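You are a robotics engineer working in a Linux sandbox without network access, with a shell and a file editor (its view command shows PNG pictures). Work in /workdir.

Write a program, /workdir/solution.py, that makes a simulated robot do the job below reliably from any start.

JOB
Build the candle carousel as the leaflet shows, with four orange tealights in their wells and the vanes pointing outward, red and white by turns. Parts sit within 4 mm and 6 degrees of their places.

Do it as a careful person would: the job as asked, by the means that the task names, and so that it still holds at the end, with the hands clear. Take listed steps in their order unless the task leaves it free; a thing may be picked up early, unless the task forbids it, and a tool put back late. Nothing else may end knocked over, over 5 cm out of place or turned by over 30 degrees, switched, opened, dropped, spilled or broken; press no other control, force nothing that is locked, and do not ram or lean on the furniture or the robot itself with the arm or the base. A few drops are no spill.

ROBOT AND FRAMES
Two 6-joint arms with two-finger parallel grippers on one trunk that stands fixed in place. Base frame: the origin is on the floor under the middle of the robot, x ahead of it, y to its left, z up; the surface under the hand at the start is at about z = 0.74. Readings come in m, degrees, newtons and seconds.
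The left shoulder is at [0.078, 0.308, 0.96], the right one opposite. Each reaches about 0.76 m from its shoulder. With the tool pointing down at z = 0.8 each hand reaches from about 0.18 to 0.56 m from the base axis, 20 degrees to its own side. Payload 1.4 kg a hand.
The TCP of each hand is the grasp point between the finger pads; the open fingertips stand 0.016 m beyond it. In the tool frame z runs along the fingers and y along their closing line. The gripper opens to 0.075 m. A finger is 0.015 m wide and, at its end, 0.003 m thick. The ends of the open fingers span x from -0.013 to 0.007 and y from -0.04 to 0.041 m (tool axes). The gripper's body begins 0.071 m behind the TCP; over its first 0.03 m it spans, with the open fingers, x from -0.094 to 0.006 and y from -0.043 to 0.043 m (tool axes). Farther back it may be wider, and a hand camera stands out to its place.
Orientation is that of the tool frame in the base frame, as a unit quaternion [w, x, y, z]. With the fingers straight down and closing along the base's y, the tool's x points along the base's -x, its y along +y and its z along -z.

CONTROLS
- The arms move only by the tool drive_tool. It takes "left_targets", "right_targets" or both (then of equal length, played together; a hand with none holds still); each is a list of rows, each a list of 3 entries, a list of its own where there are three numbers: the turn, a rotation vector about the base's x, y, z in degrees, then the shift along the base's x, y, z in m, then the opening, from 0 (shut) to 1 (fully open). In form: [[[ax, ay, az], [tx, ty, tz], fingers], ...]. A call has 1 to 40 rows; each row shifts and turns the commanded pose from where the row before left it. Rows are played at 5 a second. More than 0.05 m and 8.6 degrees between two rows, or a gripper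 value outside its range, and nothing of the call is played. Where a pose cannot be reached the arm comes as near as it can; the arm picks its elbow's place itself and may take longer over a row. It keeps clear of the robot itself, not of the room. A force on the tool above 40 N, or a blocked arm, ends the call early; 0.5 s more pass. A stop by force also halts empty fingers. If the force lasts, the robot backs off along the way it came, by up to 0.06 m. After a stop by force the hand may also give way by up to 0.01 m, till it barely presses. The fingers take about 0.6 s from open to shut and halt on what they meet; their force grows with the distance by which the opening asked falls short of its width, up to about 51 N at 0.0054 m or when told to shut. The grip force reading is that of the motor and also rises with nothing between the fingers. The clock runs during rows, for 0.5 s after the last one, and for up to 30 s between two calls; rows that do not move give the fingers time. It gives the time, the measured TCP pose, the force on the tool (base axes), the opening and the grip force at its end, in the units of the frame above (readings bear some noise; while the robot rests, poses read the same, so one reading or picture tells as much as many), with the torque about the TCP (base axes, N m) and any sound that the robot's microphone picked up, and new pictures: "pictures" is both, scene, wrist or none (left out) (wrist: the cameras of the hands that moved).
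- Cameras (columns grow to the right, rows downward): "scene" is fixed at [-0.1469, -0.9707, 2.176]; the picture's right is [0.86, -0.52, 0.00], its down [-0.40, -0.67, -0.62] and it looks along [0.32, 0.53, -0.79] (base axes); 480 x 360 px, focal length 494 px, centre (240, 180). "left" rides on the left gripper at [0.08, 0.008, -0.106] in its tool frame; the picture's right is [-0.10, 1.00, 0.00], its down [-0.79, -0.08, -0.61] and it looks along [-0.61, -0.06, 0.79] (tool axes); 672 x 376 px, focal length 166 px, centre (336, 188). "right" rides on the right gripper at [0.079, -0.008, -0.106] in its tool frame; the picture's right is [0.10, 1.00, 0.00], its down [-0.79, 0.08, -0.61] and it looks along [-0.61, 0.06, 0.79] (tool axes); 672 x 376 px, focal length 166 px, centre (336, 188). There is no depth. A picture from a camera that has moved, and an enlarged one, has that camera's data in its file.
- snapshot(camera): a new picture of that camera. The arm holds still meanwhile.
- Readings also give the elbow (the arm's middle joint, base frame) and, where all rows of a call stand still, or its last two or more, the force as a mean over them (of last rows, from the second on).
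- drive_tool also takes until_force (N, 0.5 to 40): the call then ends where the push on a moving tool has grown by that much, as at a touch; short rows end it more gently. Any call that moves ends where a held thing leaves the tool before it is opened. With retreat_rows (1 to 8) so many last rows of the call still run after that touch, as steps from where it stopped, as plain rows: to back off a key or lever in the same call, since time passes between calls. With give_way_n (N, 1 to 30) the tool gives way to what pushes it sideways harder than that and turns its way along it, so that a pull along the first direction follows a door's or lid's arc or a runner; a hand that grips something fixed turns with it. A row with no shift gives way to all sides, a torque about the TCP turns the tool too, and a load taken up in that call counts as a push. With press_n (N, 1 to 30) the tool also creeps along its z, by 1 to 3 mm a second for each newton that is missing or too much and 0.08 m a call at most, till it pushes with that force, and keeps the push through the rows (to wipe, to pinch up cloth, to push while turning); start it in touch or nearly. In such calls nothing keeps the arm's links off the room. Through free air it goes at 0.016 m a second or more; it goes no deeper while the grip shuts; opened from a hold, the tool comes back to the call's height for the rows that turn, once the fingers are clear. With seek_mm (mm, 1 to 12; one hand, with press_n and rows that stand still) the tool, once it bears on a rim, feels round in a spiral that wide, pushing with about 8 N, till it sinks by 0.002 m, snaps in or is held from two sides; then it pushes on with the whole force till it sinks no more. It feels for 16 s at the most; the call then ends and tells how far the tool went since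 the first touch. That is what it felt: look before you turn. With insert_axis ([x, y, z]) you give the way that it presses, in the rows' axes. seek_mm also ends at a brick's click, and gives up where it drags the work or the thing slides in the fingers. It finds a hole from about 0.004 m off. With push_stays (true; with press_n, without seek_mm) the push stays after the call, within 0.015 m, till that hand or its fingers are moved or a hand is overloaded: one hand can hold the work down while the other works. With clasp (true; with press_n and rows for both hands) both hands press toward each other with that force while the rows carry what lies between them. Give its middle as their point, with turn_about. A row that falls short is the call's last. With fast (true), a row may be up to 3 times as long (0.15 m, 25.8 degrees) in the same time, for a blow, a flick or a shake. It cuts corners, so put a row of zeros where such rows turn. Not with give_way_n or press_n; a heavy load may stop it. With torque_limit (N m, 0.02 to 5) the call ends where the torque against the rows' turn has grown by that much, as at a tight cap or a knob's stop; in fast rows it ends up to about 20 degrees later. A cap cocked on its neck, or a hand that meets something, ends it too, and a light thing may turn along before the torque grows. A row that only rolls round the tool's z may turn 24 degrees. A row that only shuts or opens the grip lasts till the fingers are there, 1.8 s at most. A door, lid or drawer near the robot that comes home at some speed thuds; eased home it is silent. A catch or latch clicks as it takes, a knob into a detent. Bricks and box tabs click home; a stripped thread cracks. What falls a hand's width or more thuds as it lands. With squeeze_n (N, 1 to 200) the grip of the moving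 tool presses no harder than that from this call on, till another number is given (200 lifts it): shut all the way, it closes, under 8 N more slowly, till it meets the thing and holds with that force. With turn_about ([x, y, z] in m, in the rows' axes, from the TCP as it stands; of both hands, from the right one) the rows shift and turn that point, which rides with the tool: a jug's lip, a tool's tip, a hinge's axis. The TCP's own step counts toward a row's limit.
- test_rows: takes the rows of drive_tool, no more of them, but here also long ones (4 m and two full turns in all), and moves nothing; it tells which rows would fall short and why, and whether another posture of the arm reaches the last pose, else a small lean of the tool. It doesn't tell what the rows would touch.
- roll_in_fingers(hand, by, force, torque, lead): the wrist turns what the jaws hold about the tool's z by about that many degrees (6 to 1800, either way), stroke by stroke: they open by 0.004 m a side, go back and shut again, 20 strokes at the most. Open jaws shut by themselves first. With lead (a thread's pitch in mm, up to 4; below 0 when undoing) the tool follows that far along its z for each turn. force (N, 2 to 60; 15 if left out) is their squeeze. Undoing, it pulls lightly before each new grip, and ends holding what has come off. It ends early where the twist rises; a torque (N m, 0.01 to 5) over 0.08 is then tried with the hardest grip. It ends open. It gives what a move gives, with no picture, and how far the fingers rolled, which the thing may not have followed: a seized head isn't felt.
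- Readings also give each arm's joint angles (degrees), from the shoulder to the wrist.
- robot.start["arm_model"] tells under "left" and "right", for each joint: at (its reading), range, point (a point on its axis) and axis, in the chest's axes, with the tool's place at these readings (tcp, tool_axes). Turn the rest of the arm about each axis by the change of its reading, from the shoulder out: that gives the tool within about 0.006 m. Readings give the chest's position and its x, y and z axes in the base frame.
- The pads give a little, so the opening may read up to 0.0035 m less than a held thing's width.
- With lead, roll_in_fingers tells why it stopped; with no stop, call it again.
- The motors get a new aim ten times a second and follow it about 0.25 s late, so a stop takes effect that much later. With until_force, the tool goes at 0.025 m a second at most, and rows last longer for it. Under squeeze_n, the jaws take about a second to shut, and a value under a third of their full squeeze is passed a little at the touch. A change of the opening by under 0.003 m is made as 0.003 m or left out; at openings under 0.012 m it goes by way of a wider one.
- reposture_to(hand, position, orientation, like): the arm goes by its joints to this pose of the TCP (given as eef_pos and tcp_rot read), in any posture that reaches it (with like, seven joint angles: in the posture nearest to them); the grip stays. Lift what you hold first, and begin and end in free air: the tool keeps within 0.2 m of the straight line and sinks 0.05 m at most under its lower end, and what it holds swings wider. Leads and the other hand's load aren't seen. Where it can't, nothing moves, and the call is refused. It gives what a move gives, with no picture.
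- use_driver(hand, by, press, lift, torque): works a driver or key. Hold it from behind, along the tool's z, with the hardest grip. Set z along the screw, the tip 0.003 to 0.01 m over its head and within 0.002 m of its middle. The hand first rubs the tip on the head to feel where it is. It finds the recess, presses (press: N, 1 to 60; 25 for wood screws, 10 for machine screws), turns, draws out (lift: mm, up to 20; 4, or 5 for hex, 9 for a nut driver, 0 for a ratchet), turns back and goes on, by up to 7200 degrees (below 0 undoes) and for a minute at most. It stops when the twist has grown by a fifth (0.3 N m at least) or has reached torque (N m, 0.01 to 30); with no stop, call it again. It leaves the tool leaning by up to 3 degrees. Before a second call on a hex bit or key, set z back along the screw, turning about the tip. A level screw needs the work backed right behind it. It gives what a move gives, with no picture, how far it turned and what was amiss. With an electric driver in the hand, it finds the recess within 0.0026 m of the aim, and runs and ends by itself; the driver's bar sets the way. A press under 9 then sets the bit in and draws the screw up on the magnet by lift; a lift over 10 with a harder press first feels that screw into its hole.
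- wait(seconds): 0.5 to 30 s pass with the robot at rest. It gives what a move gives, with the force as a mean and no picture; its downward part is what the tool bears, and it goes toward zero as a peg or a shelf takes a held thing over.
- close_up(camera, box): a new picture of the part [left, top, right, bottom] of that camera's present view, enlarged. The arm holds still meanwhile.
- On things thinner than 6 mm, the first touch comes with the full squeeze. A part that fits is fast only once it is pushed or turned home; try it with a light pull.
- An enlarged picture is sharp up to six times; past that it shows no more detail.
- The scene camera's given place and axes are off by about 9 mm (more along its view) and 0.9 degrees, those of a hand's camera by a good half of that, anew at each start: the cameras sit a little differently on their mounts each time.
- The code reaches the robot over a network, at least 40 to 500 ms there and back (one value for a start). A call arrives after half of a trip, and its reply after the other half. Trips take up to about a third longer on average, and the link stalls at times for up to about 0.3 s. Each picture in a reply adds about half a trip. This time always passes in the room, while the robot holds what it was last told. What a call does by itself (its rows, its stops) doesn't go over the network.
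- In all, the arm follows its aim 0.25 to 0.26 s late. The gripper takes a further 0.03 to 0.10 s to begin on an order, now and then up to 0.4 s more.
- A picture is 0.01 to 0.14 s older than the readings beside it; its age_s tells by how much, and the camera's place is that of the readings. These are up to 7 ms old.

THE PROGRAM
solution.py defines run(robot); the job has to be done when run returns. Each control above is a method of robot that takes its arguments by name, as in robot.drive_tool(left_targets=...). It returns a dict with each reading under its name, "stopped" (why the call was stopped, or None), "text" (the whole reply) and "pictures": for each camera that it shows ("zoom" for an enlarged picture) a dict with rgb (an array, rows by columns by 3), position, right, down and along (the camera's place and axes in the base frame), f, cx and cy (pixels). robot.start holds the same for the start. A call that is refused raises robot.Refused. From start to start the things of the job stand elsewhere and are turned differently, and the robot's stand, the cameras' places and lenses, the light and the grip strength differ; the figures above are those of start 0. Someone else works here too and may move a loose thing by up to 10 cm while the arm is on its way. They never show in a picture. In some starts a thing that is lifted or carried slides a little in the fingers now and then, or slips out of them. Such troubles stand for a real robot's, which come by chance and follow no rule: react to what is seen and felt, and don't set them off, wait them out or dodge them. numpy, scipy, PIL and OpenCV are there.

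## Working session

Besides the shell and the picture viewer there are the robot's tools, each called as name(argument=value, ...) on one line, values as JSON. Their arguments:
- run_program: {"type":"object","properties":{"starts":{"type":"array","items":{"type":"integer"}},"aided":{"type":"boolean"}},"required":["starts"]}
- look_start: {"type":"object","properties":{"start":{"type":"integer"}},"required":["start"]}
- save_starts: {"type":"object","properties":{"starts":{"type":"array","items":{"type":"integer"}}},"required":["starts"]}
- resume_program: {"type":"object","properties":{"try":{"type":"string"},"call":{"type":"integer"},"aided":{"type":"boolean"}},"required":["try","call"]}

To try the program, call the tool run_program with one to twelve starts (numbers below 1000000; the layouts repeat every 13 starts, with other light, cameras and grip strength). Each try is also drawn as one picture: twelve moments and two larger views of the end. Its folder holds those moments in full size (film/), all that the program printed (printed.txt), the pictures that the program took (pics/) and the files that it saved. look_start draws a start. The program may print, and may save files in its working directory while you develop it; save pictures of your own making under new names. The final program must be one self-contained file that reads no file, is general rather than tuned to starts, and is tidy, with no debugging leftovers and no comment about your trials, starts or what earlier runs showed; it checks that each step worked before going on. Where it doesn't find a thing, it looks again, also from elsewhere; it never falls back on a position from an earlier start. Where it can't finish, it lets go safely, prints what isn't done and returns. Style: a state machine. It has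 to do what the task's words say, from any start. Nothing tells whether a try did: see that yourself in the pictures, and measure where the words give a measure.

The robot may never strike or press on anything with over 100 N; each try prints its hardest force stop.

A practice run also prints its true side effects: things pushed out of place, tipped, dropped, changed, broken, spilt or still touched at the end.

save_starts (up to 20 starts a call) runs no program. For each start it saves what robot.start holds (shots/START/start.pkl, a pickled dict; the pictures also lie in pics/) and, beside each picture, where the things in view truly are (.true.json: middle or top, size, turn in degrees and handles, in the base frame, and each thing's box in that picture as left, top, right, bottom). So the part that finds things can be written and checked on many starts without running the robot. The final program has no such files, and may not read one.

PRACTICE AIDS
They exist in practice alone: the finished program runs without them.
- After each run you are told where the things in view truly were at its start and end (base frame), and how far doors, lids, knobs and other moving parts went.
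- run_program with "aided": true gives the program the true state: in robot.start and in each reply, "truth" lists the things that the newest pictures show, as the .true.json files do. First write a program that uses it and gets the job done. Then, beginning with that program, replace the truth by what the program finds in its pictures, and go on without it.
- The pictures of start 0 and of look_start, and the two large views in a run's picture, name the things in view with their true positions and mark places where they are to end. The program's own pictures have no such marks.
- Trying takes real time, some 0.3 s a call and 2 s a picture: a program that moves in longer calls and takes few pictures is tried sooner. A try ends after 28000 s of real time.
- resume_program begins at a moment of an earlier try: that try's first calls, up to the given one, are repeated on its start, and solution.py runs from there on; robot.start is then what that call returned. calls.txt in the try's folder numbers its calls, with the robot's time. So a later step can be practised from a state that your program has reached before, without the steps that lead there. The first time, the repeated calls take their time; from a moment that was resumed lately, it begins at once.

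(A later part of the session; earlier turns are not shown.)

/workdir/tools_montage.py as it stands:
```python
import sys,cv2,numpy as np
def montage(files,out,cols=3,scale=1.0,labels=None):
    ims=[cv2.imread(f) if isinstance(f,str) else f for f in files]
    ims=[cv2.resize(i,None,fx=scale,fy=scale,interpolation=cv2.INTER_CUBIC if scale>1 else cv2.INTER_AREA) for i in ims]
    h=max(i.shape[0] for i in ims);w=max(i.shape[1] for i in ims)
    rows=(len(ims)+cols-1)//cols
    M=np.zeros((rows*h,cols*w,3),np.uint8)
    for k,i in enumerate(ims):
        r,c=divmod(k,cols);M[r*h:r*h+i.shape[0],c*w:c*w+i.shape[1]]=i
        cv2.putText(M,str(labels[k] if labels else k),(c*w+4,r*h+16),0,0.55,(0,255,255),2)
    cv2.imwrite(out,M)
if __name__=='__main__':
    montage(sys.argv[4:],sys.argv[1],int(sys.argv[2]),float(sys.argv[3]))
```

run_program(starts=[4], aided=true)

```text
start 4: the program ran to its end; ended at 9 s after 15 calls; force stops 0; side effects: none; picture: runs/003_start4/film.png
truly, at the start (base frame, m): carousel base middle [0.475, 0.121, 0.753], turned 96.0 degrees; spindle middle [0.555, 0.483, 0.826], turned -90.0 degrees; wooden tree middle [0.335, 0.206, 0.758], turned -11.0 degrees; vane hub middle [0.606, 0.328, 0.761], turned -158.0 degrees; finial middle [0.554, 0.413, 0.786], turned -90.0 degrees; orange tealight middle [0.37, 0.508, 0.756], turned 99.0 degrees; orange tealight middle [0.321, 0.426, 0.754], turned -23.0 degrees; orange tealight middle [0.487, 0.482, 0.756], turned -13.0 degrees; orange tealight middle [0.41, 0.401, 0.756], turned -120.0 degrees; red vane middle [0.365, 0.002, 0.753], turned -8.0 degrees; white vane middle [0.464, -0.087, 0.765], turned -90.0 degrees; red vane middle [0.464, -0.199, 0.765],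 turned -90.0 degrees; white vane middle [0.38, -0.237, 0.752], turned -85.0 degrees; red vane middle [0.612, -0.084, 0.749], turned -109.0 degrees; white vane middle [0.544, -0.199, 0.765], turned -90.0 degrees; spindle board middle [0.46, 0.405, 0.755], turned -90.0 degrees
truly, at the end (base frame, m): carousel base middle [0.475, 0.121, 0.753], turned 96.0 degrees; spindle middle [0.555, 0.483, 0.826], turned -90.0 degrees; wooden tree middle [0.335, 0.206, 0.758], turned -11.0 degrees; vane hub middle [0.606, 0.328, 0.761], turned -158.0 degrees; finial middle [0.554, 0.413, 0.786], turned -90.0 degrees; orange tealight middle [0.37, 0.508, 0.756], turned 99.0 degrees; orange tealight middle [0.321, 0.426, 0.754], turned -23.0 degrees; orange tealight middle [0.487, 0.482, 0.756], turned -13.0 degrees; orange tealight middle [0.41, 0.401, 0.756], turned -120.0 degrees; red vane middle [0.365, 0.002, 0.753], turned -8.0 degrees; white vane middle [0.464, -0.087, 0.765], turned -90.0 degrees; red vane middle [0.464, -0.199, 0.765], turned -90.0 degrees; white vane middle [0.38, -0.237, 0.752], turned -85.0 degrees; red vane middle [0.612, -0.084, 0.749], turned -109.0 degrees; white vane middle [0.544, -0.199, 0.765], turned -90.0 degrees; spindle board middle [0.46, 0.405, 0.755], turned -90.0 degrees
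leaf (360, 480, 3) 1064.9 320.0 480.0
p1 (360, 480, 3) 3194.8 896.0 1420.0
p2 (360, 480, 3) 3194.8 480.0 1420.0
p3 (360, 480, 3) 3194.8 64.0 1388.0
p4 (360, 480, 3) 3194.8 896.0 1156.0
p5 (360, 480, 3) 3194.8 480.0 1156.0
p6 (360, 480, 3) 3194.8 64.0 1124.0
p7 (360, 480, 3) 3194.8 896.0 916.0
p8 (360, 480, 3) 3194.8 480.0 900.0
p9 (360, 480, 3) 3194.8 120.0 884.0
left (360, 480, 3) 1105.9 579.2 221.5
base (360, 480, 3) 1916.9 384.0 216.0
vanes (360, 480, 3) 1150.1 74.4 172.8
hub (360, 480, 3) 3594.2 1095.0 720.0
rack (360, 480, 3) 2738.4 1234.3 557.1
6.86 times; it has an f, cx and cy of its own
['stopped', 'text', '6.86 times; it has an f, cx and cy of its own', 'truth', 'pictures']
['Refused', '_answer', '_n', 'start']
```

```bash
cd /workdir; ls runs/003_start4 runs/003_start4/*/ | head -80; cat runs/003_start4/calls.txt; cd runs/003_start4; python3 ../../tools_montage.py ../../tmp/m.png 3 1.3 z_p?.png;  python3 ../../tools_montage.py ../../tmp/m2.png 3 1.3 z_leaf.png z_left.png z_base.png z_vanes.png z_hub.png z_rack.png
```

```text
runs/003_start4:
calls.txt
film
film.png
pics
printed.txt
solution.py
z_base.png
z_hub.png
z_leaf.png
z_left.png
z_p1.png
z_p2.png
z_p3.png
z_p4.png
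z_p5.png
z_p6.png
z_p7.png
z_p8.png
z_p9.png
z_rack.png
z_vanes.png

runs/003_start4/film/:
00_0s.png
01_0s.png
02_0s.png
03_5s.png
04_5s.png
05_5s.png
06_5s.png
07_5s.png
08_5s.png
09_9s.png
10_9s.png
11_9s.png

runs/003_start4/pics/:
000_left.json
000_left.png
000_right.json
000_right.png
000_scene.json
000_scene.png
001_zoom.json
001_zoom.png
002_zoom.json
002_zoom.png
003_zoom.json
003_zoom.png
004_zoom.json
004_zoom.png
005_zoom.json
005_zoom.png
006_zoom.json
006_zoom.png
007_zoom.json
007_zoom.png
008_zoom.json
008_zoom.png
009_zoom.json
009_zoom.png
010_zoom.json
010_zoom.png
012_zoom.json
012_zoom.png
013_zoom.json
013_zoom.png
014_zoom.json
014_zoom.png
015_zoom.json
015_zoom.png
016_zoom.json
016_zoom.png
1 0.2 s close_up
2 0.8 s close_up
3 1.3 s close_up
4 1.9 s close_up
5 2.5 s close_up
6 3.0 s close_up
7 3.5 s close_up
8 4.1 s close_up
9 4.6 s close_up
10 5.2 s close_up
11 5.8 s close_up
12 6.4 s close_up
13 7.0 s close_up
14 7.6 s close_up
15 8.1 s close_up
```

View /workdir/tmp/m.png

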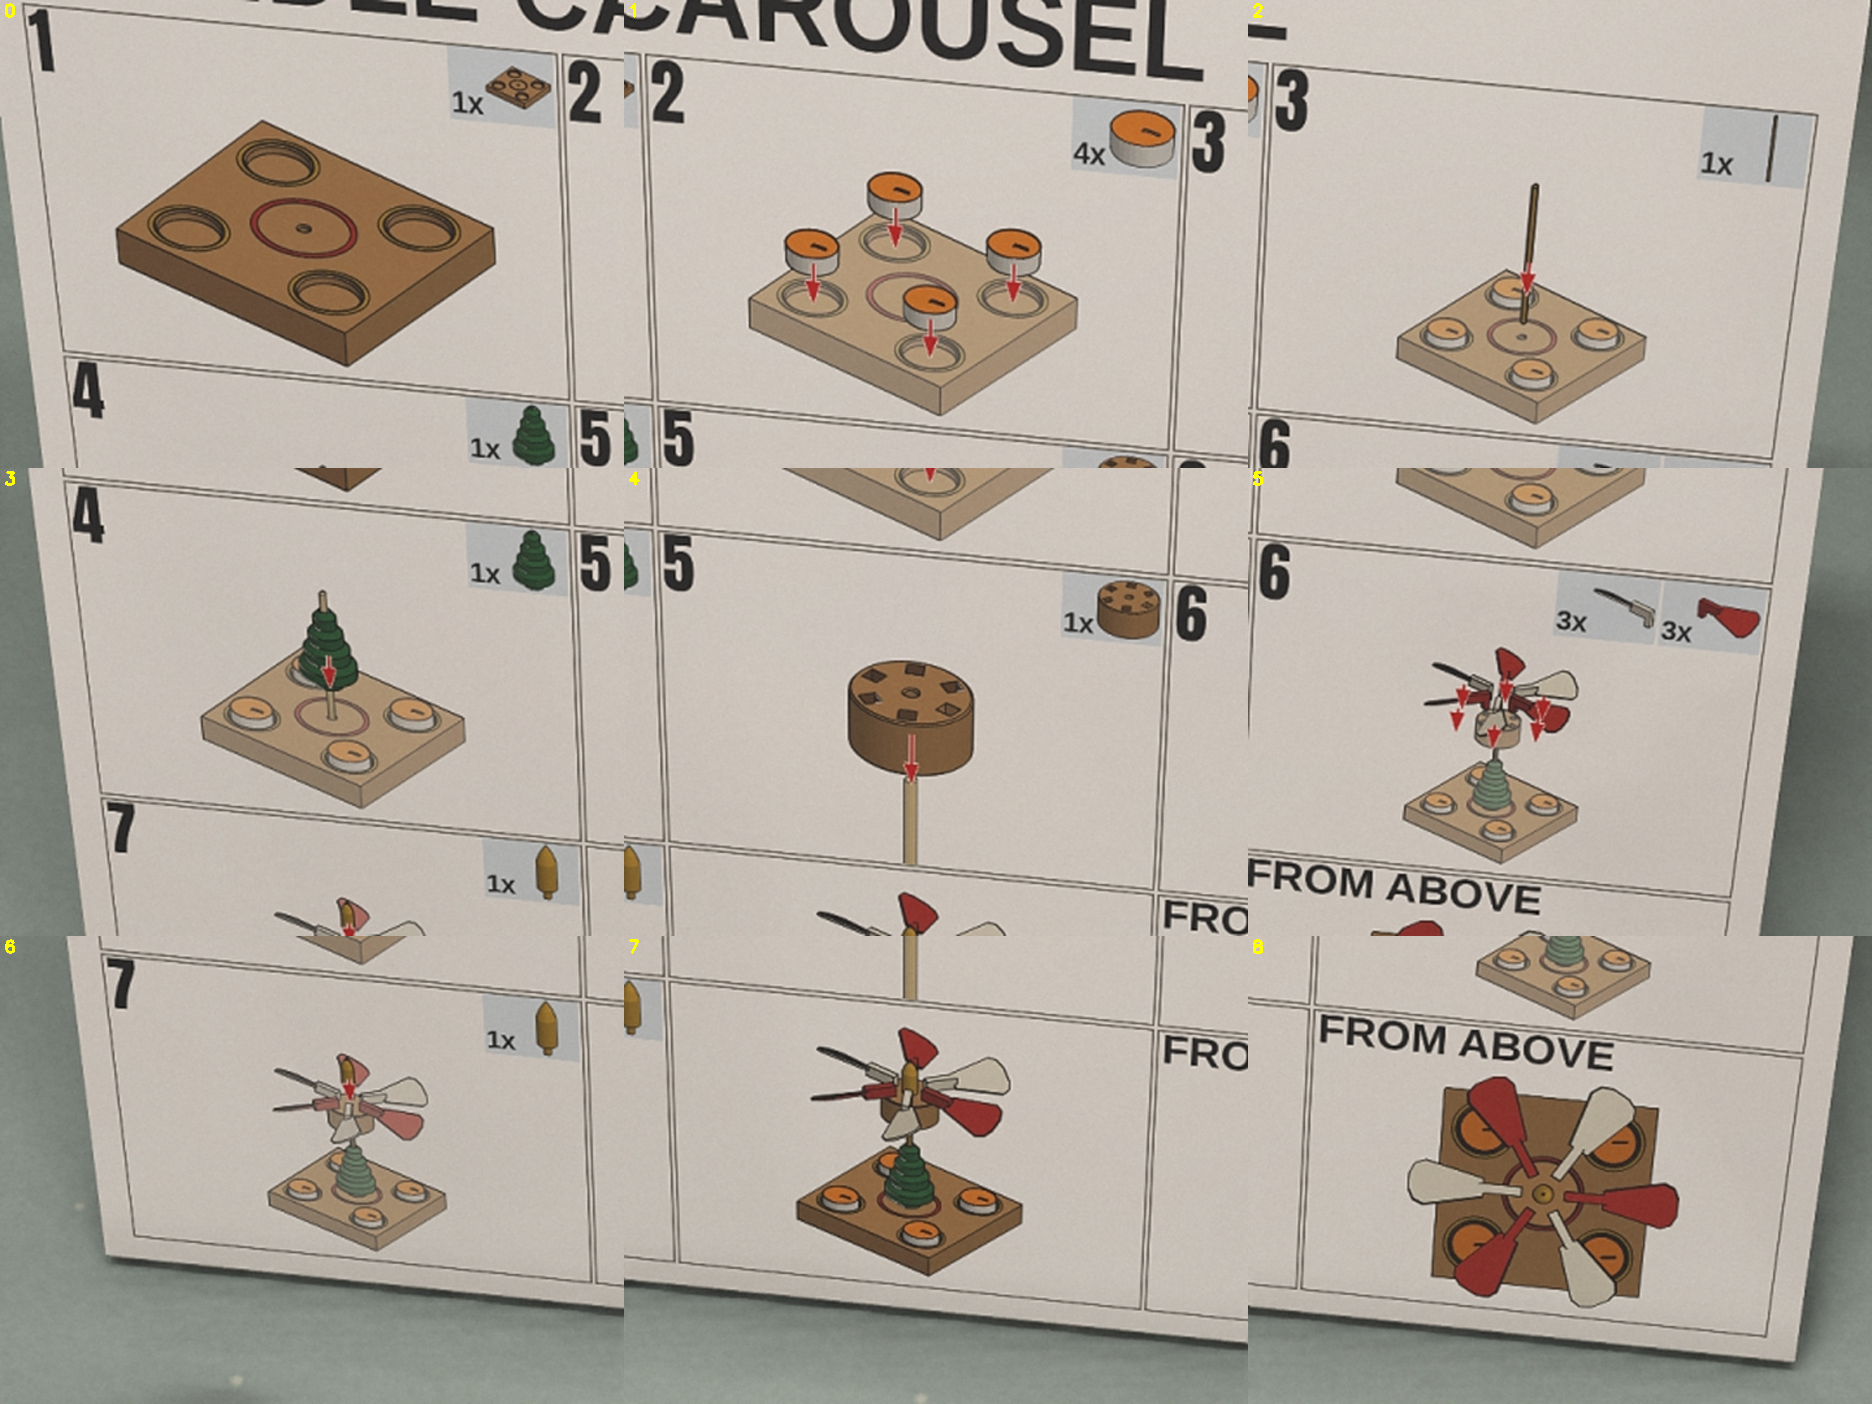

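View /workdir/tmp/m2.png

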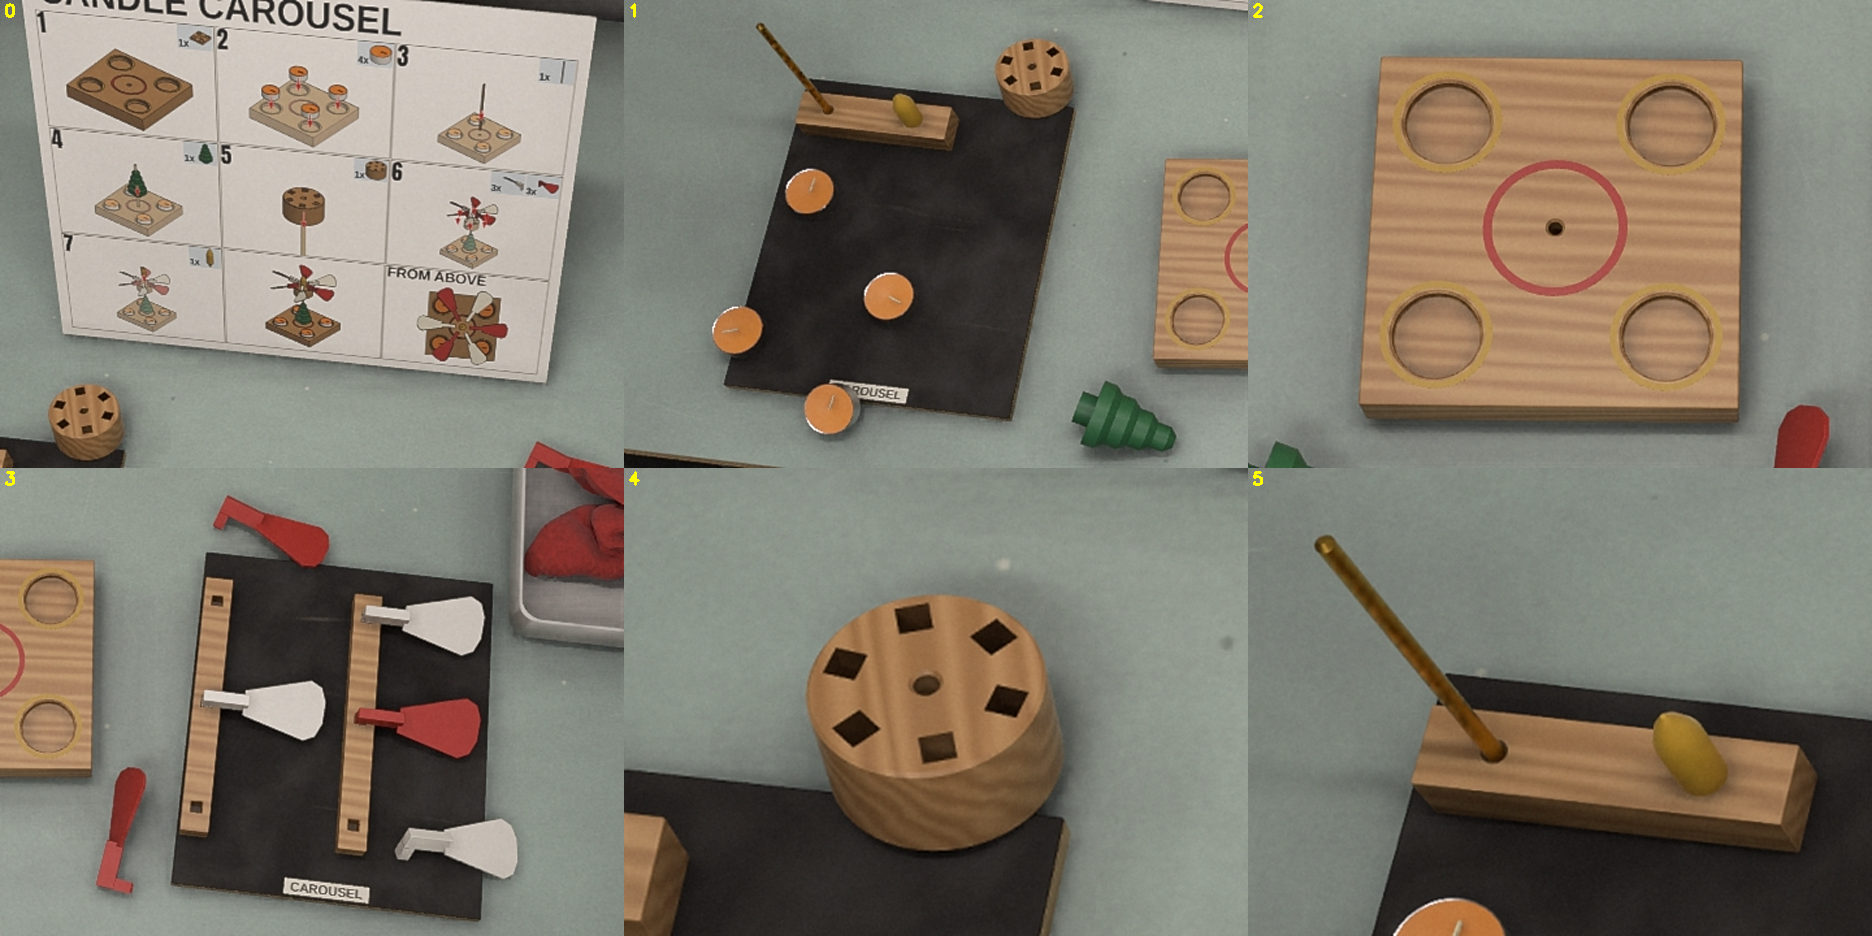

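```bash
cd /workdir; cat > solution.py <<'E'
import numpy as np, pickle, time
from scipy.spatial.transform import Rotation as Rot
LOG=[]
def run(robot):
    def go(rows,tag='',**k):
        r=robot.drive_tool(right_targets=rows,**k)
        LOG.append((tag,rows,{a:b for a,b in r.items() if a!='pictures'}))
        q=r['right_tcp_rot']; R=Rot.from_quat([q[1],q[2],q[3],q[0]])
        print(tag,r['clock'],r['right_eef_pos'],np.round((R*Rot.from_rotvec([0,np.pi,0]).inv()).as_rotvec(degrees=True),2),r['right_joint angles'],r['right_wrist_force'],r['stopped'])
        return r
    Z=[0,0,0]
    r=go([[Z,Z,1]],'zero'); print(r['text'])
    go([[Z,Z,1]],'zero')
    go([[Z,[0.02,0.01,-0.02],1]]*6,'move')
    go([[Z,Z,1]],'zero')
    go([[Z,Z,1]]*10,'zero')
    for ax in range(3):
        for s in [1,-1]:
            for i in range(8):
                d=[0,0,0]; d[ax]=s*0.002
                go([[Z,d,1]],f'ax{ax} {s}')
    for ax in range(3):
        for s in [1,-1]:
            for i in range(5):
                d=[0,0,0]; d[ax]=s*1.0
                go([[d,Z,1]],f'rot{ax} {s}')
    r=robot.test_rows(right_targets=[[Z,[0.5,0,0],1]]); print(r)
    r=robot.wait(seconds=2); print(r['text'])
    pickle.dump(LOG,open('log.pkl','wb'))
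E
```

```text
(no output)
```

run_program(starts=[0])

```text
start 0: the program ran to its end; ended at 87 s after 85 calls; force stops 0; side effects: none; picture: runs/004_start0/film.png
truly, at the start (base frame, m): carousel base middle [0.471, -0.081, 0.753], turned -163.0 degrees; spindle middle [0.581, 0.295, 0.826], turned -88.0 degrees; wooden tree middle [0.393, 0.147, 0.787], turned 177.0 degrees; vane hub middle [0.504, 0.146, 0.764], turned 6.0 degrees; finial middle [0.583, 0.225, 0.786], turned -88.0 degrees; orange tealight middle [0.347, 0.252, 0.753], turned 85.0 degrees; orange tealight middle [0.413, 0.207, 0.756], turned 8.0 degrees; orange tealight middle [0.472, 0.322, 0.756], turned -46.0 degrees; orange tealight middle [0.535, 0.232, 0.756], turned -134.0 degrees; red vane middle [0.364, -0.262, 0.756], turned 18.0 degrees; white vane middle [0.467, -0.268, 0.765], turned -92.0 degrees; red vane middle [0.464, -0.38, 0.765], turned -92.0 degrees; white vane middle [0.309, -0.376, 0.751], turned 139.0 degrees; red vane middle [0.556, -0.3, 0.752], turned 175.0 degrees; white vane middle [0.544, -0.383, 0.765], turned -92.0 degrees; vane board middle [0.461, -0.326, 0.752], turned -92.0 degrees
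truly, at the end (base frame, m): carousel base middle [0.471, -0.081, 0.753], turned -163.0 degrees; spindle middle [0.581, 0.295, 0.826], turned -88.0 degrees; wooden tree middle [0.393, 0.147, 0.787], turned 177.0 degrees; vane hub middle [0.504, 0.146, 0.764], turned 6.0 degrees; finial middle [0.583, 0.225, 0.786], turned -88.0 degrees; orange tealight middle [0.347, 0.252, 0.753], turned 85.0 degrees; orange tealight middle [0.413, 0.207, 0.756], turned 8.0 degrees; orange tealight middle [0.472, 0.322, 0.756], turned -46.0 degrees; orange tealight middle [0.535, 0.232, 0.756], turned -134.0 degrees; red vane middle [0.364, -0.262, 0.756], turned 18.0 degrees; white vane middle [0.467, -0.268, 0.765], turned -92.0 degrees; red vane middle [0.464, -0.38, 0.765], turned -92.0 degrees; white vane middle [0.309, -0.376, 0.751], turned 139.0 degrees; red vane middle [0.556, -0.3, 0.752], turned 175.0 degrees; white vane middle [0.544, -0.383, 0.765], turned -92.0 degrees; vane board middle [0.461, -0.326, 0.752], turned -92.0 degrees
 74.4 [0.4294, -0.1851, 0.8849] [0.34 1.95 0.57] [15.3, 39.5, 0.0, 73.4, 69.0, 89.2, 14.7] [10.1, 3.0, 0.4] None
rot2 1 75.4 [0.4311, -0.1849, 0.8853] [0.23 1.49 0.69] [15.3, 39.4, 0.0, 73.4, 68.6, 89.4, 14.6] [7.2, -0.2, -1.0] None
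rot2 1 76.4 [0.4311, -0.1851, 0.8854] [0.34 1.49 1.03] [15.3, 39.4, 0.0, 73.4, 68.6, 89.3, 14.3] [6.1, 1.1, -1.1] None
rot2 1 77.3 [0.4313, -0.1858, 0.8852] [0.23 1.37 1.83] [15.3, 39.4, 0.0, 73.4, 68.5, 89.4, 13.5] [11.0, 1.5, 0.4] None
rot2 1 78.3 [0.4312, -0.1863, 0.8852] [0.23 1.49 2.86] [15.4, 39.4, 0.0, 73.4, 68.6, 89.3, 12.5] [6.3, 1.7, 0.2] None
rot2 1 79.3 [0.4311, -0.1859, 0.8852] [0.23 1.38 3.67] [15.5, 39.3, 0.0, 73.5, 68.5, 89.4, 11.8] [9.4, 2.0, 0.4] None
rot2 -1 80.3 [0.4311, -0.1858, 0.8852] [0.34 1.38 3.78] [15.5, 39.3, 0.0, 73.5, 68.5, 89.3, 11.8] [8.1, 0.2, -0.5] None
rot2 -1 81.3 [0.431, -0.1857, 0.8853] [0.23 1.38 3.67] [15.5, 39.4, 0.0, 73.4, 68.5, 89.4, 11.9] [4.9, 0.0, -0.9] None
rot2 -1 82.2 [0.431, -0.1853, 0.8853] [0.34 1.37 3.21] [15.5, 39.3, 0.0, 73.5, 68.5, 89.4, 12.4] [6.7, 2.2, -0.8] None
rot2 -1 83.2 [0.4307, -0.1845, 0.8856] [0.23 1.37 2.18] [15.5, 39.4, 0.0, 73.4, 68.6, 89.4, 13.3] [1.4, -0.8, -2.2] None
rot2 -1 84.2 [0.4309, -0.1842, 0.8856] [0.23 1.37 1.37] [15.5, 39.3, 0.0, 73.5, 68.5, 89.4, 14.1] [6.6, 2.4, 0.5] None
{'stopped': None, 'text': 'right hand would fall short: row 1 (row 1: joint 4 at its end (1 is at the shoulder); short by 0.429 m and 0.0 degrees; no clear posture reaches the last pose from here)', 'right hand would fall short': 'row 1 (row 1: joint 4 at its end (1 is at the shoulder); short by 0.429 m and 0.0 degrees; no clear posture reaches the last pose from here)', 'pictures': {}}
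clock: 87.2
left_eef_pos: [0.284, 0.4246, 0.9626]
left_tcp_rot: [-0.014, -0.004, 1.0, 0.004]
left_wrist_force: [0.5, -0.2, -0.4]
left_mean force: [-0.15, 0.12, -0.02]
left_wrist_torque: [0.01, -0.02, -0.01]
left_gripper_width: 0.075
left_gripper_force: 0.1
left_joint angles: [-24.4, 6.4, 0.0, 102.1, 72.8, 91.1, -23.9]
left_elbow: [0.1052, 0.3201, 1.222]
right_eef_pos: [0.4309, -0.1841, 0.8858]
right_tcp_rot: [-0.012, -0.011, 1.0, 0.002]
right_wrist_force: [7.0, 1.4, -0.5]
right_mean force: [7.18, 1.44, -0.45]
right_wrist_torque: [0.03, 0.07, 0.11]
right_gripper_width: 0.075
right_gripper_force: 0.1
right_joint angles: [15.5, 39.3, 0.0, 73.5, 68.5, 89.4, 14.2]
right_elbow: [0.24, -0.2499, 1.164]
chest position: [-0.0, -0.0, 0.9599]
chest axes: [[1.0, 0.0, 0.0], [0.0, 1.0, 0.0], [0.0, 0.0, 1.0]]
```

```bash
cd /workdir; grep -v '^left\|^right\|^chest\|^clock' runs/004_start0/printed.txt | head -76 | cut -c1-140
```

```text
zero 0.9 [0.3134, -0.2437, 1.0138] [-0.   -0.46  0.34] [10.8, 6.6, 0.0, 89.7, 83.1, 90.1, 10.5] [0.4, -0.3, 0.1] None
zero 1.9 [0.3134, -0.2437, 1.0138] [-0.   -0.46  0.34] [10.8, 6.6, 0.0, 89.7, 83.1, 90.1, 10.5] [0.5, 0.4, -0.4] None
move 3.9 [0.4246, -0.1909, 0.8947] [-0.23  0.8   0.69] [15.0, 36.5, 0.0, 75.9, 68.4, 90.0, 14.4] [-9.7, -4.0, -2.7] None
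zero 4.8 [0.4254, -0.1902, 0.8954] [-0.11  0.57  0.46] [15.1, 36.5, 0.0, 75.7, 68.4, 90.0, 14.5] [-9.4, -3.8, -1.2] None
zero 7.6 [0.4257, -0.1899, 0.8956] [-0.11  0.46  0.57] [15.1, 36.5, 0.0, 75.6, 68.4, 90.0, 14.5] [-8.3, -4.1, -1.4] None
ax0 1 8.6 [0.4297, -0.1887, 0.8979] [ 0.11 -0.23  0.57] [15.1, 36.7, 0.0, 74.7, 68.4, 90.0, 14.5] [-10.9, -3.3, -1.5] None
ax0 1 9.6 [0.4333, -0.1878, 0.8985] [ 0.23 -0.57  0.57] [15.1, 37.2, 0.0, 73.7, 68.5, 90.0, 14.5] [-10.4, -3.6, -2.0] None
ax0 1 10.6 [0.4361, -0.1867, 0.8981] [ 0.23 -0.8   0.57] [15.1, 37.7, 0.0, 73.0, 68.5, 90.0, 14.5] [-10.8, -3.2, -2.5] None
ax0 1 11.6 [0.4391, -0.1862, 0.8983] [ 0.34 -1.15  0.57] [15.1, 38.0, 0.0, 72.2, 68.6, 90.0, 14.5] [-11.9, -4.3, -2.5] None
ax0 1 12.5 [0.442, -0.1855, 0.8975] [ 0.34 -1.26  0.57] [15.1, 38.7, 0.0, 71.3, 68.7, 90.0, 14.5] [-11.7, -4.0, -2.8] None
ax0 1 13.5 [0.4444, -0.1845, 0.8986] [ 0.34 -1.49  0.57] [15.1, 39.0, 0.0, 70.5, 68.9, 90.0, 14.5] [-12.5, -4.5, -2.6] None
ax0 1 14.5 [0.4459, -0.1845, 0.8972] [ 0.46 -1.38  0.57] [15.1, 39.5, 0.0, 69.9, 69.1, 90.0, 14.5] [-12.3, -3.1, -2.6] None
ax0 1 15.5 [0.4487, -0.1841, 0.8985] [ 0.46 -1.6   0.46] [15.1, 40.1, 0.0, 68.7, 69.6, 90.0, 14.5] [-12.2, -4.2, -3.9] None
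ax0 -1 16.5 [0.4488, -0.1838, 0.8985] [ 0.46 -1.6   0.57] [15.1, 40.1, 0.0, 68.7, 69.6, 90.0, 14.5] [-4.9, -1.4, -0.7] None
ax0 -1 17.4 [0.4487, -0.1838, 0.8985] [ 0.46 -1.6   0.57] [15.1, 40.1, 0.0, 68.7, 69.5, 90.0, 14.5] [0.7, -0.1, 1.0] None
ax0 -1 18.4 [0.448, -0.1836, 0.8978] [ 0.46 -1.49  0.57] [15.1, 40.0, 0.0, 68.9, 69.5, 90.0, 14.5] [5.6, 0.3, 3.0] None
ax0 -1 19.4 [0.4434, -0.1846, 0.8943] [ 0.11 -0.57  0.57] [15.2, 40.0, 0.0, 70.0, 69.4, 90.0, 14.6] [6.9, 0.8, 2.1] None
ax0 -1 20.4 [0.4407, -0.1854, 0.8923] [-0.    0.    0.57] [15.2, 39.9, 0.0, 70.6, 69.4, 90.0, 14.6] [7.8, 1.2, 2.1] None
ax0 -1 21.4 [0.4377, -0.1862, 0.8899] [-0.11  0.57  0.57] [15.2, 39.9, 0.0, 71.3, 69.4, 90.0, 14.6] [9.5, 1.0, 2.4] None
ax0 -1 22.4 [0.4354, -0.1865, 0.8883] [-0.23  1.03  0.57] [15.2, 39.8, 0.0, 71.9, 69.3, 90.0, 14.6] [10.8, 1.7, -0.1] None
ax0 -1 23.3 [0.4324, -0.1872, 0.8858] [-0.46  1.49  0.57] [15.2, 39.8, 0.0, 72.7, 69.1, 90.0, 14.6] [11.3, 3.0, 1.1] None
ax1 1 24.3 [0.4324, -0.1855, 0.8853] [-0.46  1.49  0.57] [15.4, 39.8, 0.0, 72.8, 69.0, 90.0, 14.8] [10.5, 1.6, 0.6] None
ax1 1 25.3 [0.4318, -0.1837, 0.8854] [-0.46  1.49  0.57] [15.7, 39.8, 0.0, 72.8, 69.0, 90.0, 15.1] [10.6, 1.6, 0.7] None
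ax1 1 26.3 [0.4312, -0.182, 0.8854] [-0.46  1.49  0.57] [15.9, 39.8, 0.0, 72.8, 69.0, 90.0, 15.3] [4.9, 0.6, -1.5] None
ax1 1 27.3 [0.4307, -0.1801, 0.8856] [-0.46  1.49  0.57] [16.2, 39.8, 0.0, 72.7, 69.0, 90.0, 15.5] [4.8, 0.5, -0.6] None
ax1 1 28.2 [0.4302, -0.1785, 0.8856] [-0.46  1.49  0.57] [16.4, 39.8, 0.0, 72.7, 69.0, 90.0, 15.8] [1.2, -1.4, -1.2] None
ax1 1 29.2 [0.43, -0.1767, 0.8857] [-0.46  1.38  0.57] [16.6, 39.8, 0.0, 72.7, 69.0, 90.0, 16.0] [1.7, -1.0, -1.5] None
ax1 1 30.2 [0.4293, -0.1749, 0.8857] [-0.46  1.38  0.57] [16.9, 39.8, 0.0, 72.7, 69.0, 90.0, 16.3] [0.2, -0.6, -0.8] None
ax1 1 31.2 [0.4288, -0.1733, 0.8858] [-0.46  1.38  0.57] [17.1, 39.7, 0.0, 72.7, 69.0, 90.0, 16.5] [0.3, -0.7, -1.7] None
ax1 -1 32.2 [0.4288, -0.1729, 0.8859] [-0.46  1.38  0.46] [17.1, 39.7, 0.0, 72.7, 69.0, 90.0, 16.6] [0.6, -0.6, -1.8] None
ax1 -1 33.2 [0.4289, -0.1732, 0.886] [-0.46  1.38  0.46] [17.1, 39.7, 0.0, 72.7, 69.0, 90.0, 16.6] [2.7, 0.1, -1.8] None
ax1 -1 34.2 [0.4294, -0.1743, 0.8862] [-0.34  1.26  0.46] [16.9, 39.7, 0.0, 72.7, 69.0, 90.0, 16.6] [5.0, 1.2, -1.0] None
ax1 -1 35.2 [0.4299, -0.1749, 0.8862] [-0.46  1.26  0.34] [16.8, 39.7, 0.0, 72.7, 69.0, 90.0, 16.6] [6.4, 1.7, 0.1] None
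ax1 -1 36.1 [0.4299, -0.1752, 0.8862] [-0.46  1.26  0.34] [16.8, 39.7, 0.0, 72.7, 69.0, 90.0, 16.5] [8.8, 3.2, 0.4] None
ax1 -1 37.1 [0.4298, -0.1756, 0.8861] [-0.46  1.26  0.23] [16.7, 39.6, 0.0, 72.8, 68.9, 90.0, 16.5] [9.5, 4.9, 0.8] None
ax1 -1 38.1 [0.4306, -0.1779, 0.8861] [-0.46  1.26  0.11] [16.4, 39.6, 0.0, 72.8, 68.9, 90.0, 16.4] [10.5, 4.5, 1.3] None
ax1 -1 39.1 [0.4307, -0.1798, 0.8857] [-0.46  1.26  0.11] [16.2, 39.6, 0.0, 72.9, 68.8, 90.0, 16.1] [10.2, 4.2, 1.0] None
ax2 1 40.1 [0.4307, -0.1801, 0.8858] [-0.46  1.26  0.23] [16.2, 39.6, 0.0, 72.9, 68.9, 90.0, 16.0] [7.0, 2.6, 0.1] None
ax2 1 41.0 [0.4306, -0.1802, 0.886] [-0.46  1.26  0.23] [16.1, 39.6, 0.0, 72.9, 68.9, 90.0, 16.0] [8.5, 2.9, -0.2] None
ax2 1 42.0 [0.4305, -0.1803, 0.8861] [-0.46  1.26  0.11] [16.1, 39.6, 0.0, 72.9, 68.9, 90.0, 16.0] [5.7, 3.1, -1.5] None
ax2 1 43.0 [0.4304, -0.1803, 0.8863] [-0.46  1.38  0.11] [16.1, 39.6, 0.0, 72.8, 69.0, 90.0, 16.0] [5.6, 3.1, -3.4] None
ax2 1 44.0 [0.4301, -0.1806, 0.8866] [-0.34  1.49  0.11] [16.1, 39.6, 0.0, 72.8, 69.2, 90.0, 16.0] [1.4, 1.3, -3.6] None
ax2 1 45.0 [0.4288, -0.1811, 0.8873] [-0.46  1.83  0.11] [16.1, 39.6, 0.0, 72.7, 69.6, 90.0, 16.0] [-0.9, 1.0, -3.9] None
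ax2 1 46.0 [0.4285, -0.1812, 0.8887] [-0.46  1.95  0.11] [16.1, 39.5, 0.0, 72.5, 70.0, 90.0, 16.0] [-1.3, 0.7, -4.7] None
ax2 1 46.9 [0.4281, -0.1813, 0.8911] [-0.46  1.95  0.11] [16.1, 39.3, 0.0, 72.3, 70.4, 90.0, 16.0] [-0.3, 0.6, -5.1] None
ax2 -1 47.9 [0.4286, -0.181, 0.892] [-0.46  1.83  0.11] [16.1, 39.3, 0.0, 72.1, 70.5, 90.0, 16.0] [1.8, 1.6, -2.8] None
ax2 -1 48.9 [0.4289, -0.181, 0.8921] [-0.46  1.72  0.11] [16.1, 39.3, 0.0, 72.1, 70.4, 90.0, 16.0] [2.2, 2.0, -2.0] None
ax2 -1 49.9 [0.4293, -0.1813, 0.8921] [-0.46  1.6   0.11] [16.0, 39.2, 0.0, 72.1, 70.3, 90.0, 16.0] [7.0, 1.7, -0.4] None
ax2 -1 50.9 [0.4294, -0.1813, 0.8921] [-0.34  1.6   0.11] [16.0, 39.2, 0.0, 72.1, 70.3, 90.0, 16.0] [7.7, 2.4, -0.9] None
ax2 -1 51.8 [0.4295, -0.1814, 0.8921] [-0.46  1.49  0.11] [16.0, 39.2, 0.0, 72.2, 70.2, 90.0, 16.0] [9.0, 3.6, 0.3] None
ax2 -1 52.8 [0.4311, -0.1809, 0.8917] [-0.34  1.26  0.11] [16.0, 39.2, 0.0, 72.2, 69.8, 90.0, 16.0] [9.8, 4.2, 1.2] None
ax2 -1 53.8 [0.4314, -0.1807, 0.8905] [-0.34  1.03  0.11] [16.0, 39.2, 0.0, 72.5, 69.4, 90.0, 16.0] [9.8, 3.1, 1.9] None
ax2 -1 54.8 [0.4316, -0.1808, 0.8896] [-0.34  0.92 -0.  ] [16.0, 39.2, 0.0, 72.7, 69.1, 90.0, 16.0] [8.9, 3.8, 2.4] None
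rot0 1 55.8 [0.4315, -0.1812, 0.8886] [-0.11  0.92  0.34] [16.0, 39.2, 0.0, 72.9, 68.8, 89.9, 15.6] [10.1, 3.5, 1.7] None
rot0 1 56.7 [0.4301, -0.1839, 0.8843] [0.46 1.38 0.  ] [15.3, 39.1, 0.0, 74.1, 68.1, 89.2, 15.4] [10.8, 3.5, 0.6] None
rot0 1 57.7 [0.4309, -0.184, 0.8839] [1.15 1.26 0.23] [15.1, 39.0, 0.0, 74.4, 67.6, 88.5, 14.9] [12.4, 4.9, 0.5] None
rot0 1 58.7 [0.4312, -0.1842, 0.8848] [ 2.41  1.37 -0.11] [14.6, 38.8, 0.0, 74.6, 67.4, 87.3, 14.7] [10.5, 3.7, 1.9] None
rot0 1 59.7 [0.4309, -0.183, 0.8844] [3.32 1.26 0.11] [14.4, 38.6, 0.0, 75.1, 66.9, 86.5, 14.3] [11.4, 3.8, 0.2] None
rot0 -1 60.7 [0.4311, -0.1827, 0.8844] [3.32 1.26 0.11] [14.4, 38.6, 0.0, 75.0, 66.8, 86.5, 14.2] [6.2, 2.3, -1.3] None
rot0 -1 61.6 [0.4309, -0.1824, 0.8844] [3.21 1.26 0.23] [14.5, 38.6, 0.0, 75.0, 66.8, 86.6, 14.2] [4.7, 0.4, -1.8] None
rot0 -1 62.6 [0.4308, -0.1827, 0.8843] [2.75 1.15 0.34] [14.7, 38.6, 0.0, 75.0, 66.9, 87.1, 14.3] [2.4, -0.1, -2.2] None
rot0 -1 63.6 [0.4313, -0.1848, 0.884] [1.95 1.03 0.46] [14.8, 38.6, 0.0, 75.0, 67.0, 87.9, 14.3] [-1.0, -1.0, -4.4] None
rot0 -1 64.6 [0.4307, -0.1856, 0.8841] [0.92 0.92 0.69] [15.1, 38.6, 0.0, 75.0, 67.1, 88.9, 14.4] [-2.7, -2.4, -2.9] None
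rot1 1 65.6 [0.4329, -0.1845, 0.8905] [0.57 0.57 0.57] [15.3, 38.7, 0.0, 73.3, 68.5, 89.2, 14.7] [-6.8, -2.5, -3.0] None
rot1 1 66.5 [0.4329, -0.1843, 0.8942] [0.57 0.8  0.57] [15.3, 38.7, 0.0, 72.4, 69.5, 89.2, 14.7] [-9.3, -3.1, -2.0] None
rot1 1 67.5 [0.4342, -0.1841, 0.8992] [0.57 1.03 0.57] [15.3, 39.2, 0.0, 70.5, 71.2, 89.2, 14.7] [-10.0, -3.1, -2.4] None
rot1 1 68.5 [0.4327, -0.1842, 0.8971] [0.23 2.29 0.57] [15.2, 40.3, 0.0, 69.3, 72.6, 89.1, 14.6] [-12.4, -2.8, -2.3] None
rot1 1 69.5 [0.4338, -0.1845, 0.8983] [0.23 2.98 0.46] [15.1, 41.3, 0.0, 67.6, 73.9, 89.1, 14.6] [-11.4, -3.4, -3.6] None
rot1 -1 70.5 [0.4334, -0.1844, 0.8982] [0.11 3.21 0.46] [15.2, 41.4, 0.0, 67.5, 74.1, 89.1, 14.6] [-8.0, -1.8, -1.6] None
rot1 -1 71.5 [0.4333, -0.1843, 0.8971] [0.11 2.98 0.57] [15.2, 41.3, 0.0, 67.9, 73.7, 89.2, 14.7] [5.5, 0.9, 2.5] None
rot1 -1 72.4 [0.432, -0.1844, 0.8912] [-0.    3.09  0.57] [15.3, 41.2, 0.0, 69.4, 72.4, 89.2, 14.7] [8.7, 2.2, 1.2] None
rot1 -1 73.4 [0.4305, -0.185, 0.8853] [-0.    3.09  0.57] [15.3, 41.1, 0.0, 71.0, 71.0, 89.2, 14.7] [12.7, 3.2, 1.4] None
rot1 -1 74.4 [0.4294, -0.1851, 0.8849] [0.34 1.95 0.57] [15.3, 39.5, 0.0, 73.4, 69.0, 89.2, 14.7] [10.1, 3.0, 0.4] None
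rot2 1 75.4 [0.4311, -0.1849, 0.8853] [0.23 1.49 0.69] [15.3, 39.4, 0.0, 73.4, 68.6, 89.4, 14.6] [7.2, -0.2, -1.0] None
rot2 1 76.4 [0.4311, -0.1851, 0.8854] [0.34 1.49 1.03] [15.3, 39.4, 0.0, 73.4, 68.6, 89.3, 14.3] [6.1, 1.1, -1.1] None
rot2 1 77.3 [0.4313, -0.1858, 0.8852] [0.23 1.37 1.83] [15.3, 39.4, 0.0, 73.4, 68.5, 89.4, 13.5] [11.0, 1.5, 0.4] None
```

```bash
cd /workdir; cat > tmp/kin0.py <<'E'
import numpy as np,pickle
from scipy.spatial.transform import Rotation as Rot
np.set_printoptions(precision=4,suppress=True,linewidth=180)
def zero(m):
    at=np.array(m['at']);P=np.array(m['point']);A=np.array(m['axis'])
    T=np.eye(4);T[:3,:3]=np.array(m['tool_axes']).T;T[:3,3]=m['tcp']
    M=np.eye(4);out=[]
    for j in range(7):
        if j==2: continue
        p=M[:3,:3]@P[j]+M[:3,3];a=M[:3,:3]@A[j]
        out.append((p,a))
        R=Rot.from_rotvec(-np.radians(at[j])*A[j]/np.linalg.norm(A[j])).as_matrix()
        G=np.eye(4);G[:3,:3]=R;G[:3,3]=P[j]-R@P[j]
        M=M@G
    return out,M@T
for s in [0,1,5,9]:
    st=pickle.load(open(f'/workdir/shots/{s}/start.pkl','rb'))
    print(s,st['chest position'],st['chest axes'])
    for h in ['left','right']:
        o,T=zero(st['arm_model'][h])
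        print(h,np.array([np.r_[p,a] for p,a in o]) if s<2 else '',T[:3], np.array(st[h+'_eef_pos'])-st['arm_model'][h]['tcp'])
        p=st['pictures'][h]; q=st[h+'_tcp_rot'];R=Rot.from_quat([*q[1:],q[0]]).as_matrix()
        print('cam',R.T@(p['position']-st[h+'_eef_pos']),R.T@p['right'],R.T@p['along'],p['f'],p['cx'],p['cy'])
E
python3 tmp/kin0.py; for s in $(seq 0 12); do python3 -c "
import pickle
st=pickle.load(open('/workdir/shots/$s/start.pkl','rb'))
p=st['pictures']
print($s,p['scene']['position'],p['scene']['f'],p['left']['f'],p['right']['f'],st['left_eef_pos'],st['right_eef_pos'],st['chest position'])"; done
```

```text
0 [-0.0, -0.0, 0.9599] [[1.0, 0.0, 0.0], [0.0, 1.0, 0.0], [0.0, 0.0, 1.0]]
left [[ 0.06    0.3    -0.0409  0.      0.     -1.    ]
 [ 0.08    0.2999  0.      0.0001  1.      0.    ]
 [ 0.08    0.3     0.264   0.0001  1.      0.    ]
 [ 0.02    0.3     0.5091  0.0001  1.     -0.    ]
 [-0.0194  0.3     0.5831 -1.      0.0001  0.0001]
 [ 0.0202  0.2647  0.583   0.0001  1.      0.0001]] [[ 1.      0.0001 -0.0001  0.0641]
 [-0.0001 -0.     -1.      0.1337]
 [-0.0001  1.     -0.0001  0.5831]] [ 0.0002 -0.0001  0.96  ]
cam [ 0.0802  0.0083 -0.106 ] [-0.0967  0.9954  0.0003] [-0.61   -0.0594  0.7902] 166.5 336.0 188.0
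right [[ 0.06   -0.3    -0.0409  0.      0.      1.    ]
 [ 0.08   -0.3     0.      0.      1.      0.    ]
 [ 0.08   -0.3     0.264   0.      1.      0.    ]
 [ 0.02   -0.3     0.509   0.      1.      0.    ]
 [-0.0196 -0.2999  0.583   1.     -0.     -0.0001]
 [ 0.02   -0.2646  0.5831  0.0001  1.      0.    ]] [[ 1.     -0.0001  0.0001  0.064 ]
 [-0.0001 -0.      1.     -0.1337]
 [-0.0001 -1.      0.      0.5831]] [ 0.0001 -0.0001  0.9599]
cam [ 0.0799 -0.0083 -0.1061] [ 0.0971  0.9952 -0.    ] [-0.6094  0.0595  0.7907] 166.5 336.0 188.0
1 [-0.0, -0.0, 0.96] [[1.0, 0.0, 0.0], [0.0, 1.0, 0.0], [0.0, 0.0, 1.0]]
left [[ 0.06    0.3    -0.0409  0.      0.     -1.    ]
 [ 0.08    0.3     0.      0.0001  1.      0.    ]
 [ 0.0801  0.3     0.264   0.0001  1.     -0.    ]
 [ 0.0201  0.3     0.509   0.0001  1.     -0.    ]
 [-0.0194  0.3     0.5829 -1.      0.0001  0.0001]
 [ 0.0201  0.2647  0.5829  0.0001  1.      0.    ]] [[ 1.     -0.     -0.0001  0.0641]
 [-0.     -0.0001 -1.      0.1337]
 [-0.0001  1.     -0.      0.5829]] [0.0001 0.     0.96  ]
cam [ 0.08    0.0085 -0.1062] [-0.0968  0.9953  0.    ] [-0.6089 -0.0593  0.791 ] 166.5 336.0 188.0
right [[ 0.06   -0.3    -0.0409  0.      0.      1.    ]
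 [ 0.08   -0.3     0.      0.0001  1.0001  0.    ]
 [ 0.08   -0.3     0.264   0.0001  1.0001  0.    ]
 [ 0.02   -0.3     0.5091  0.0001  1.0001 -0.    ]
 [-0.0196 -0.3     0.5832  1.0001 -0.0001 -0.0001]
 [ 0.02   -0.2648  0.5831  0.0001  1.      0.0001]] [[ 1.     -0.0002  0.0001  0.064 ]
 [-0.     -0.      1.     -0.1337]
 [-0.0002 -1.      0.0001  0.5832]] [0.0001 0.     0.96  ]
cam [ 0.0822 -0.0083 -0.1044] [ 0.0992  0.9951 -0.0008] [-0.6082  0.0612  0.7915] 166.5 336.0 188.0
5 [0.0, 0.0, 0.9599] [[1.0, 0.0, 0.0], [0.0, 1.0, 0.0], [0.0, 0.0, 1.0]]
left  [[ 1.      0.0001 -0.0001  0.0639]
 [-0.0001  0.0001 -1.      0.1337]
 [-0.0001  1.      0.0001  0.5829]] [0.   0.   0.96]
cam [ 0.0802  0.0078 -0.1058] [-0.0968  0.9953  0.0004] [-0.6103 -0.0597  0.7899] 166.5 336.0 188.0
right  [[ 1.      0.      0.      0.0639]
 [-0.      0.      1.     -0.1337]
 [ 0.     -1.      0.      0.5831]] [-0.0001  0.0001  0.9598]
cam [ 0.0794 -0.0082 -0.1064] [0.0972 0.9953 0.0011] [-0.6097  0.0588  0.7905] 166.5 336.0 188.0
9 [0.0001, 0.0, 0.9602] [[1.0, 0.0004, 0.0], [-0.0004, 1.0, 0.0], [0.0, 0.0, 1.0]]
left  [[ 1.      0.      0.0001  0.0639]
 [ 0.0001  0.0001 -1.      0.1337]
 [-0.      1.      0.0001  0.583 ]] [-0.0002  0.0002  0.9598]
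cam [ 0.0789  0.0075 -0.1064] [-0.0993  0.9951 -0.0003] [-0.6098 -0.0606  0.7902] 166.5 336.0 188.0
right  [[ 1.      0.0001  0.      0.064 ]
 [-0.     -0.      1.     -0.1337]
 [-0.     -1.     -0.0001  0.583 ]] [0.     0.0001 0.9599]
cam [ 0.0792 -0.0073 -0.1061] [0.0964 0.9953 0.0001] [-0.6098  0.059   0.7904] 166.5 336.0 188.0
0 [-0.1469 -0.9707  2.176 ] 494.5 166.5 166.5 [0.2841, 0.4246, 0.9627] [0.3133, -0.2436, 1.0139] [-0.0, -0.0, 0.9599]
1 [-0.5302 -1.7224  1.9764] 494.5 166.5 166.5 [0.2876, 0.4253, 0.9634] [0.2328, -0.5026, 0.9871] [-0.0, -0.0, 0.96]
2 [-0.0425 -0.9147  1.6022] 494.5 166.5 166.5 [0.2569, 0.4667, 1.0096] [0.3074, -0.1238, 0.9649] [0.0, -0.0001, 0.96]
3 [0.2561 0.7171 1.5932] 380.6 166.5 166.5 [0.2163, 0.517, 0.9853] [0.2938, -0.404, 0.9842] [-0.0, -0.0, 0.9598]
4 [ 0.1049 -0.0032  1.8128] 399.4 166.5 166.5 [0.2077, 0.5158, 0.9647] [0.295, -0.3999, 0.9596] [0.0001, 0.0, 0.9599]
5 [-0.1064 -0.9285  2.1576] 494.5 166.5 166.5 [0.2557, 0.4668, 0.9597] [0.2572, -0.0878, 1.0221] [0.0, 0.0, 0.9599]
6 [ 0.0817 -0.6527  1.4219] 442.1 166.5 166.5 [0.3008, 0.1403, 1.0223] [0.3149, -0.1181, 0.9642] [0.0001, -0.0002, 0.9599]
7 [ 0.1017 -0.8223  2.2742] 494.5 166.5 166.5 [0.2594, 0.4658, 0.9615] [0.3057, -0.1291, 0.9649] [0.0001, 0.0, 0.96]
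8 [-0.131  -0.6675  2.2531] 494.5 166.5 166.5 [0.2281, 0.4993, 0.9896] [0.2678, -0.0662, 0.9638] [0.0001, -0.0, 0.9601]
9 [0.1215 0.461  1.6439] 449.4 166.5 166.5 [0.3051, 0.1316, 0.9634] [0.3044, -0.1369, 0.964] [0.0001, 0.0, 0.9602]
10 [-0.249  -0.9056  2.13  ] 494.5 166.5 166.5 [0.2998, 0.144, 0.9631] [0.3222, -0.0823, 0.9649] [-0.0002, -0.0002, 0.9601]
11 [ 0.2899 -0.6793  1.4142] 441.1 166.5 166.5 [0.2538, 0.4758, 0.961] [0.3134, -0.116, 0.9649] [-0.0001, 0.0001, 0.96]
12 [-0.6002 -0.8192  1.938 ] 494.5 166.5 166.5 [0.2932, 0.4136, 0.981] [0.325, -0.2259, 0.9636] [0.0, -0.0, 0.96]
```

save_starts(starts=[13,14,17,21,26,1004,55555])

```text
shots/13: start.pkl, pics/000_scene.true.json, pics/000_right.true.json, pics/000_left.true.json
shots/14: start.pkl, pics/000_scene.true.json, pics/000_right.true.json, pics/000_left.true.json
shots/17: start.pkl, pics/000_scene.true.json, pics/000_right.true.json, pics/000_left.true.json
shots/21: start.pkl, pics/000_scene.true.json, pics/000_right.true.json, pics/000_left.true.json
shots/26: start.pkl, pics/000_scene.true.json, pics/000_right.true.json, pics/000_left.true.json
shots/1004: start.pkl, pics/000_scene.true.json, pics/000_right.true.json, pics/000_left.true.json
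shots/55555: start.pkl, pics/000_scene.true.json, pics/000_right.true.json, pics/000_left.true.json
```

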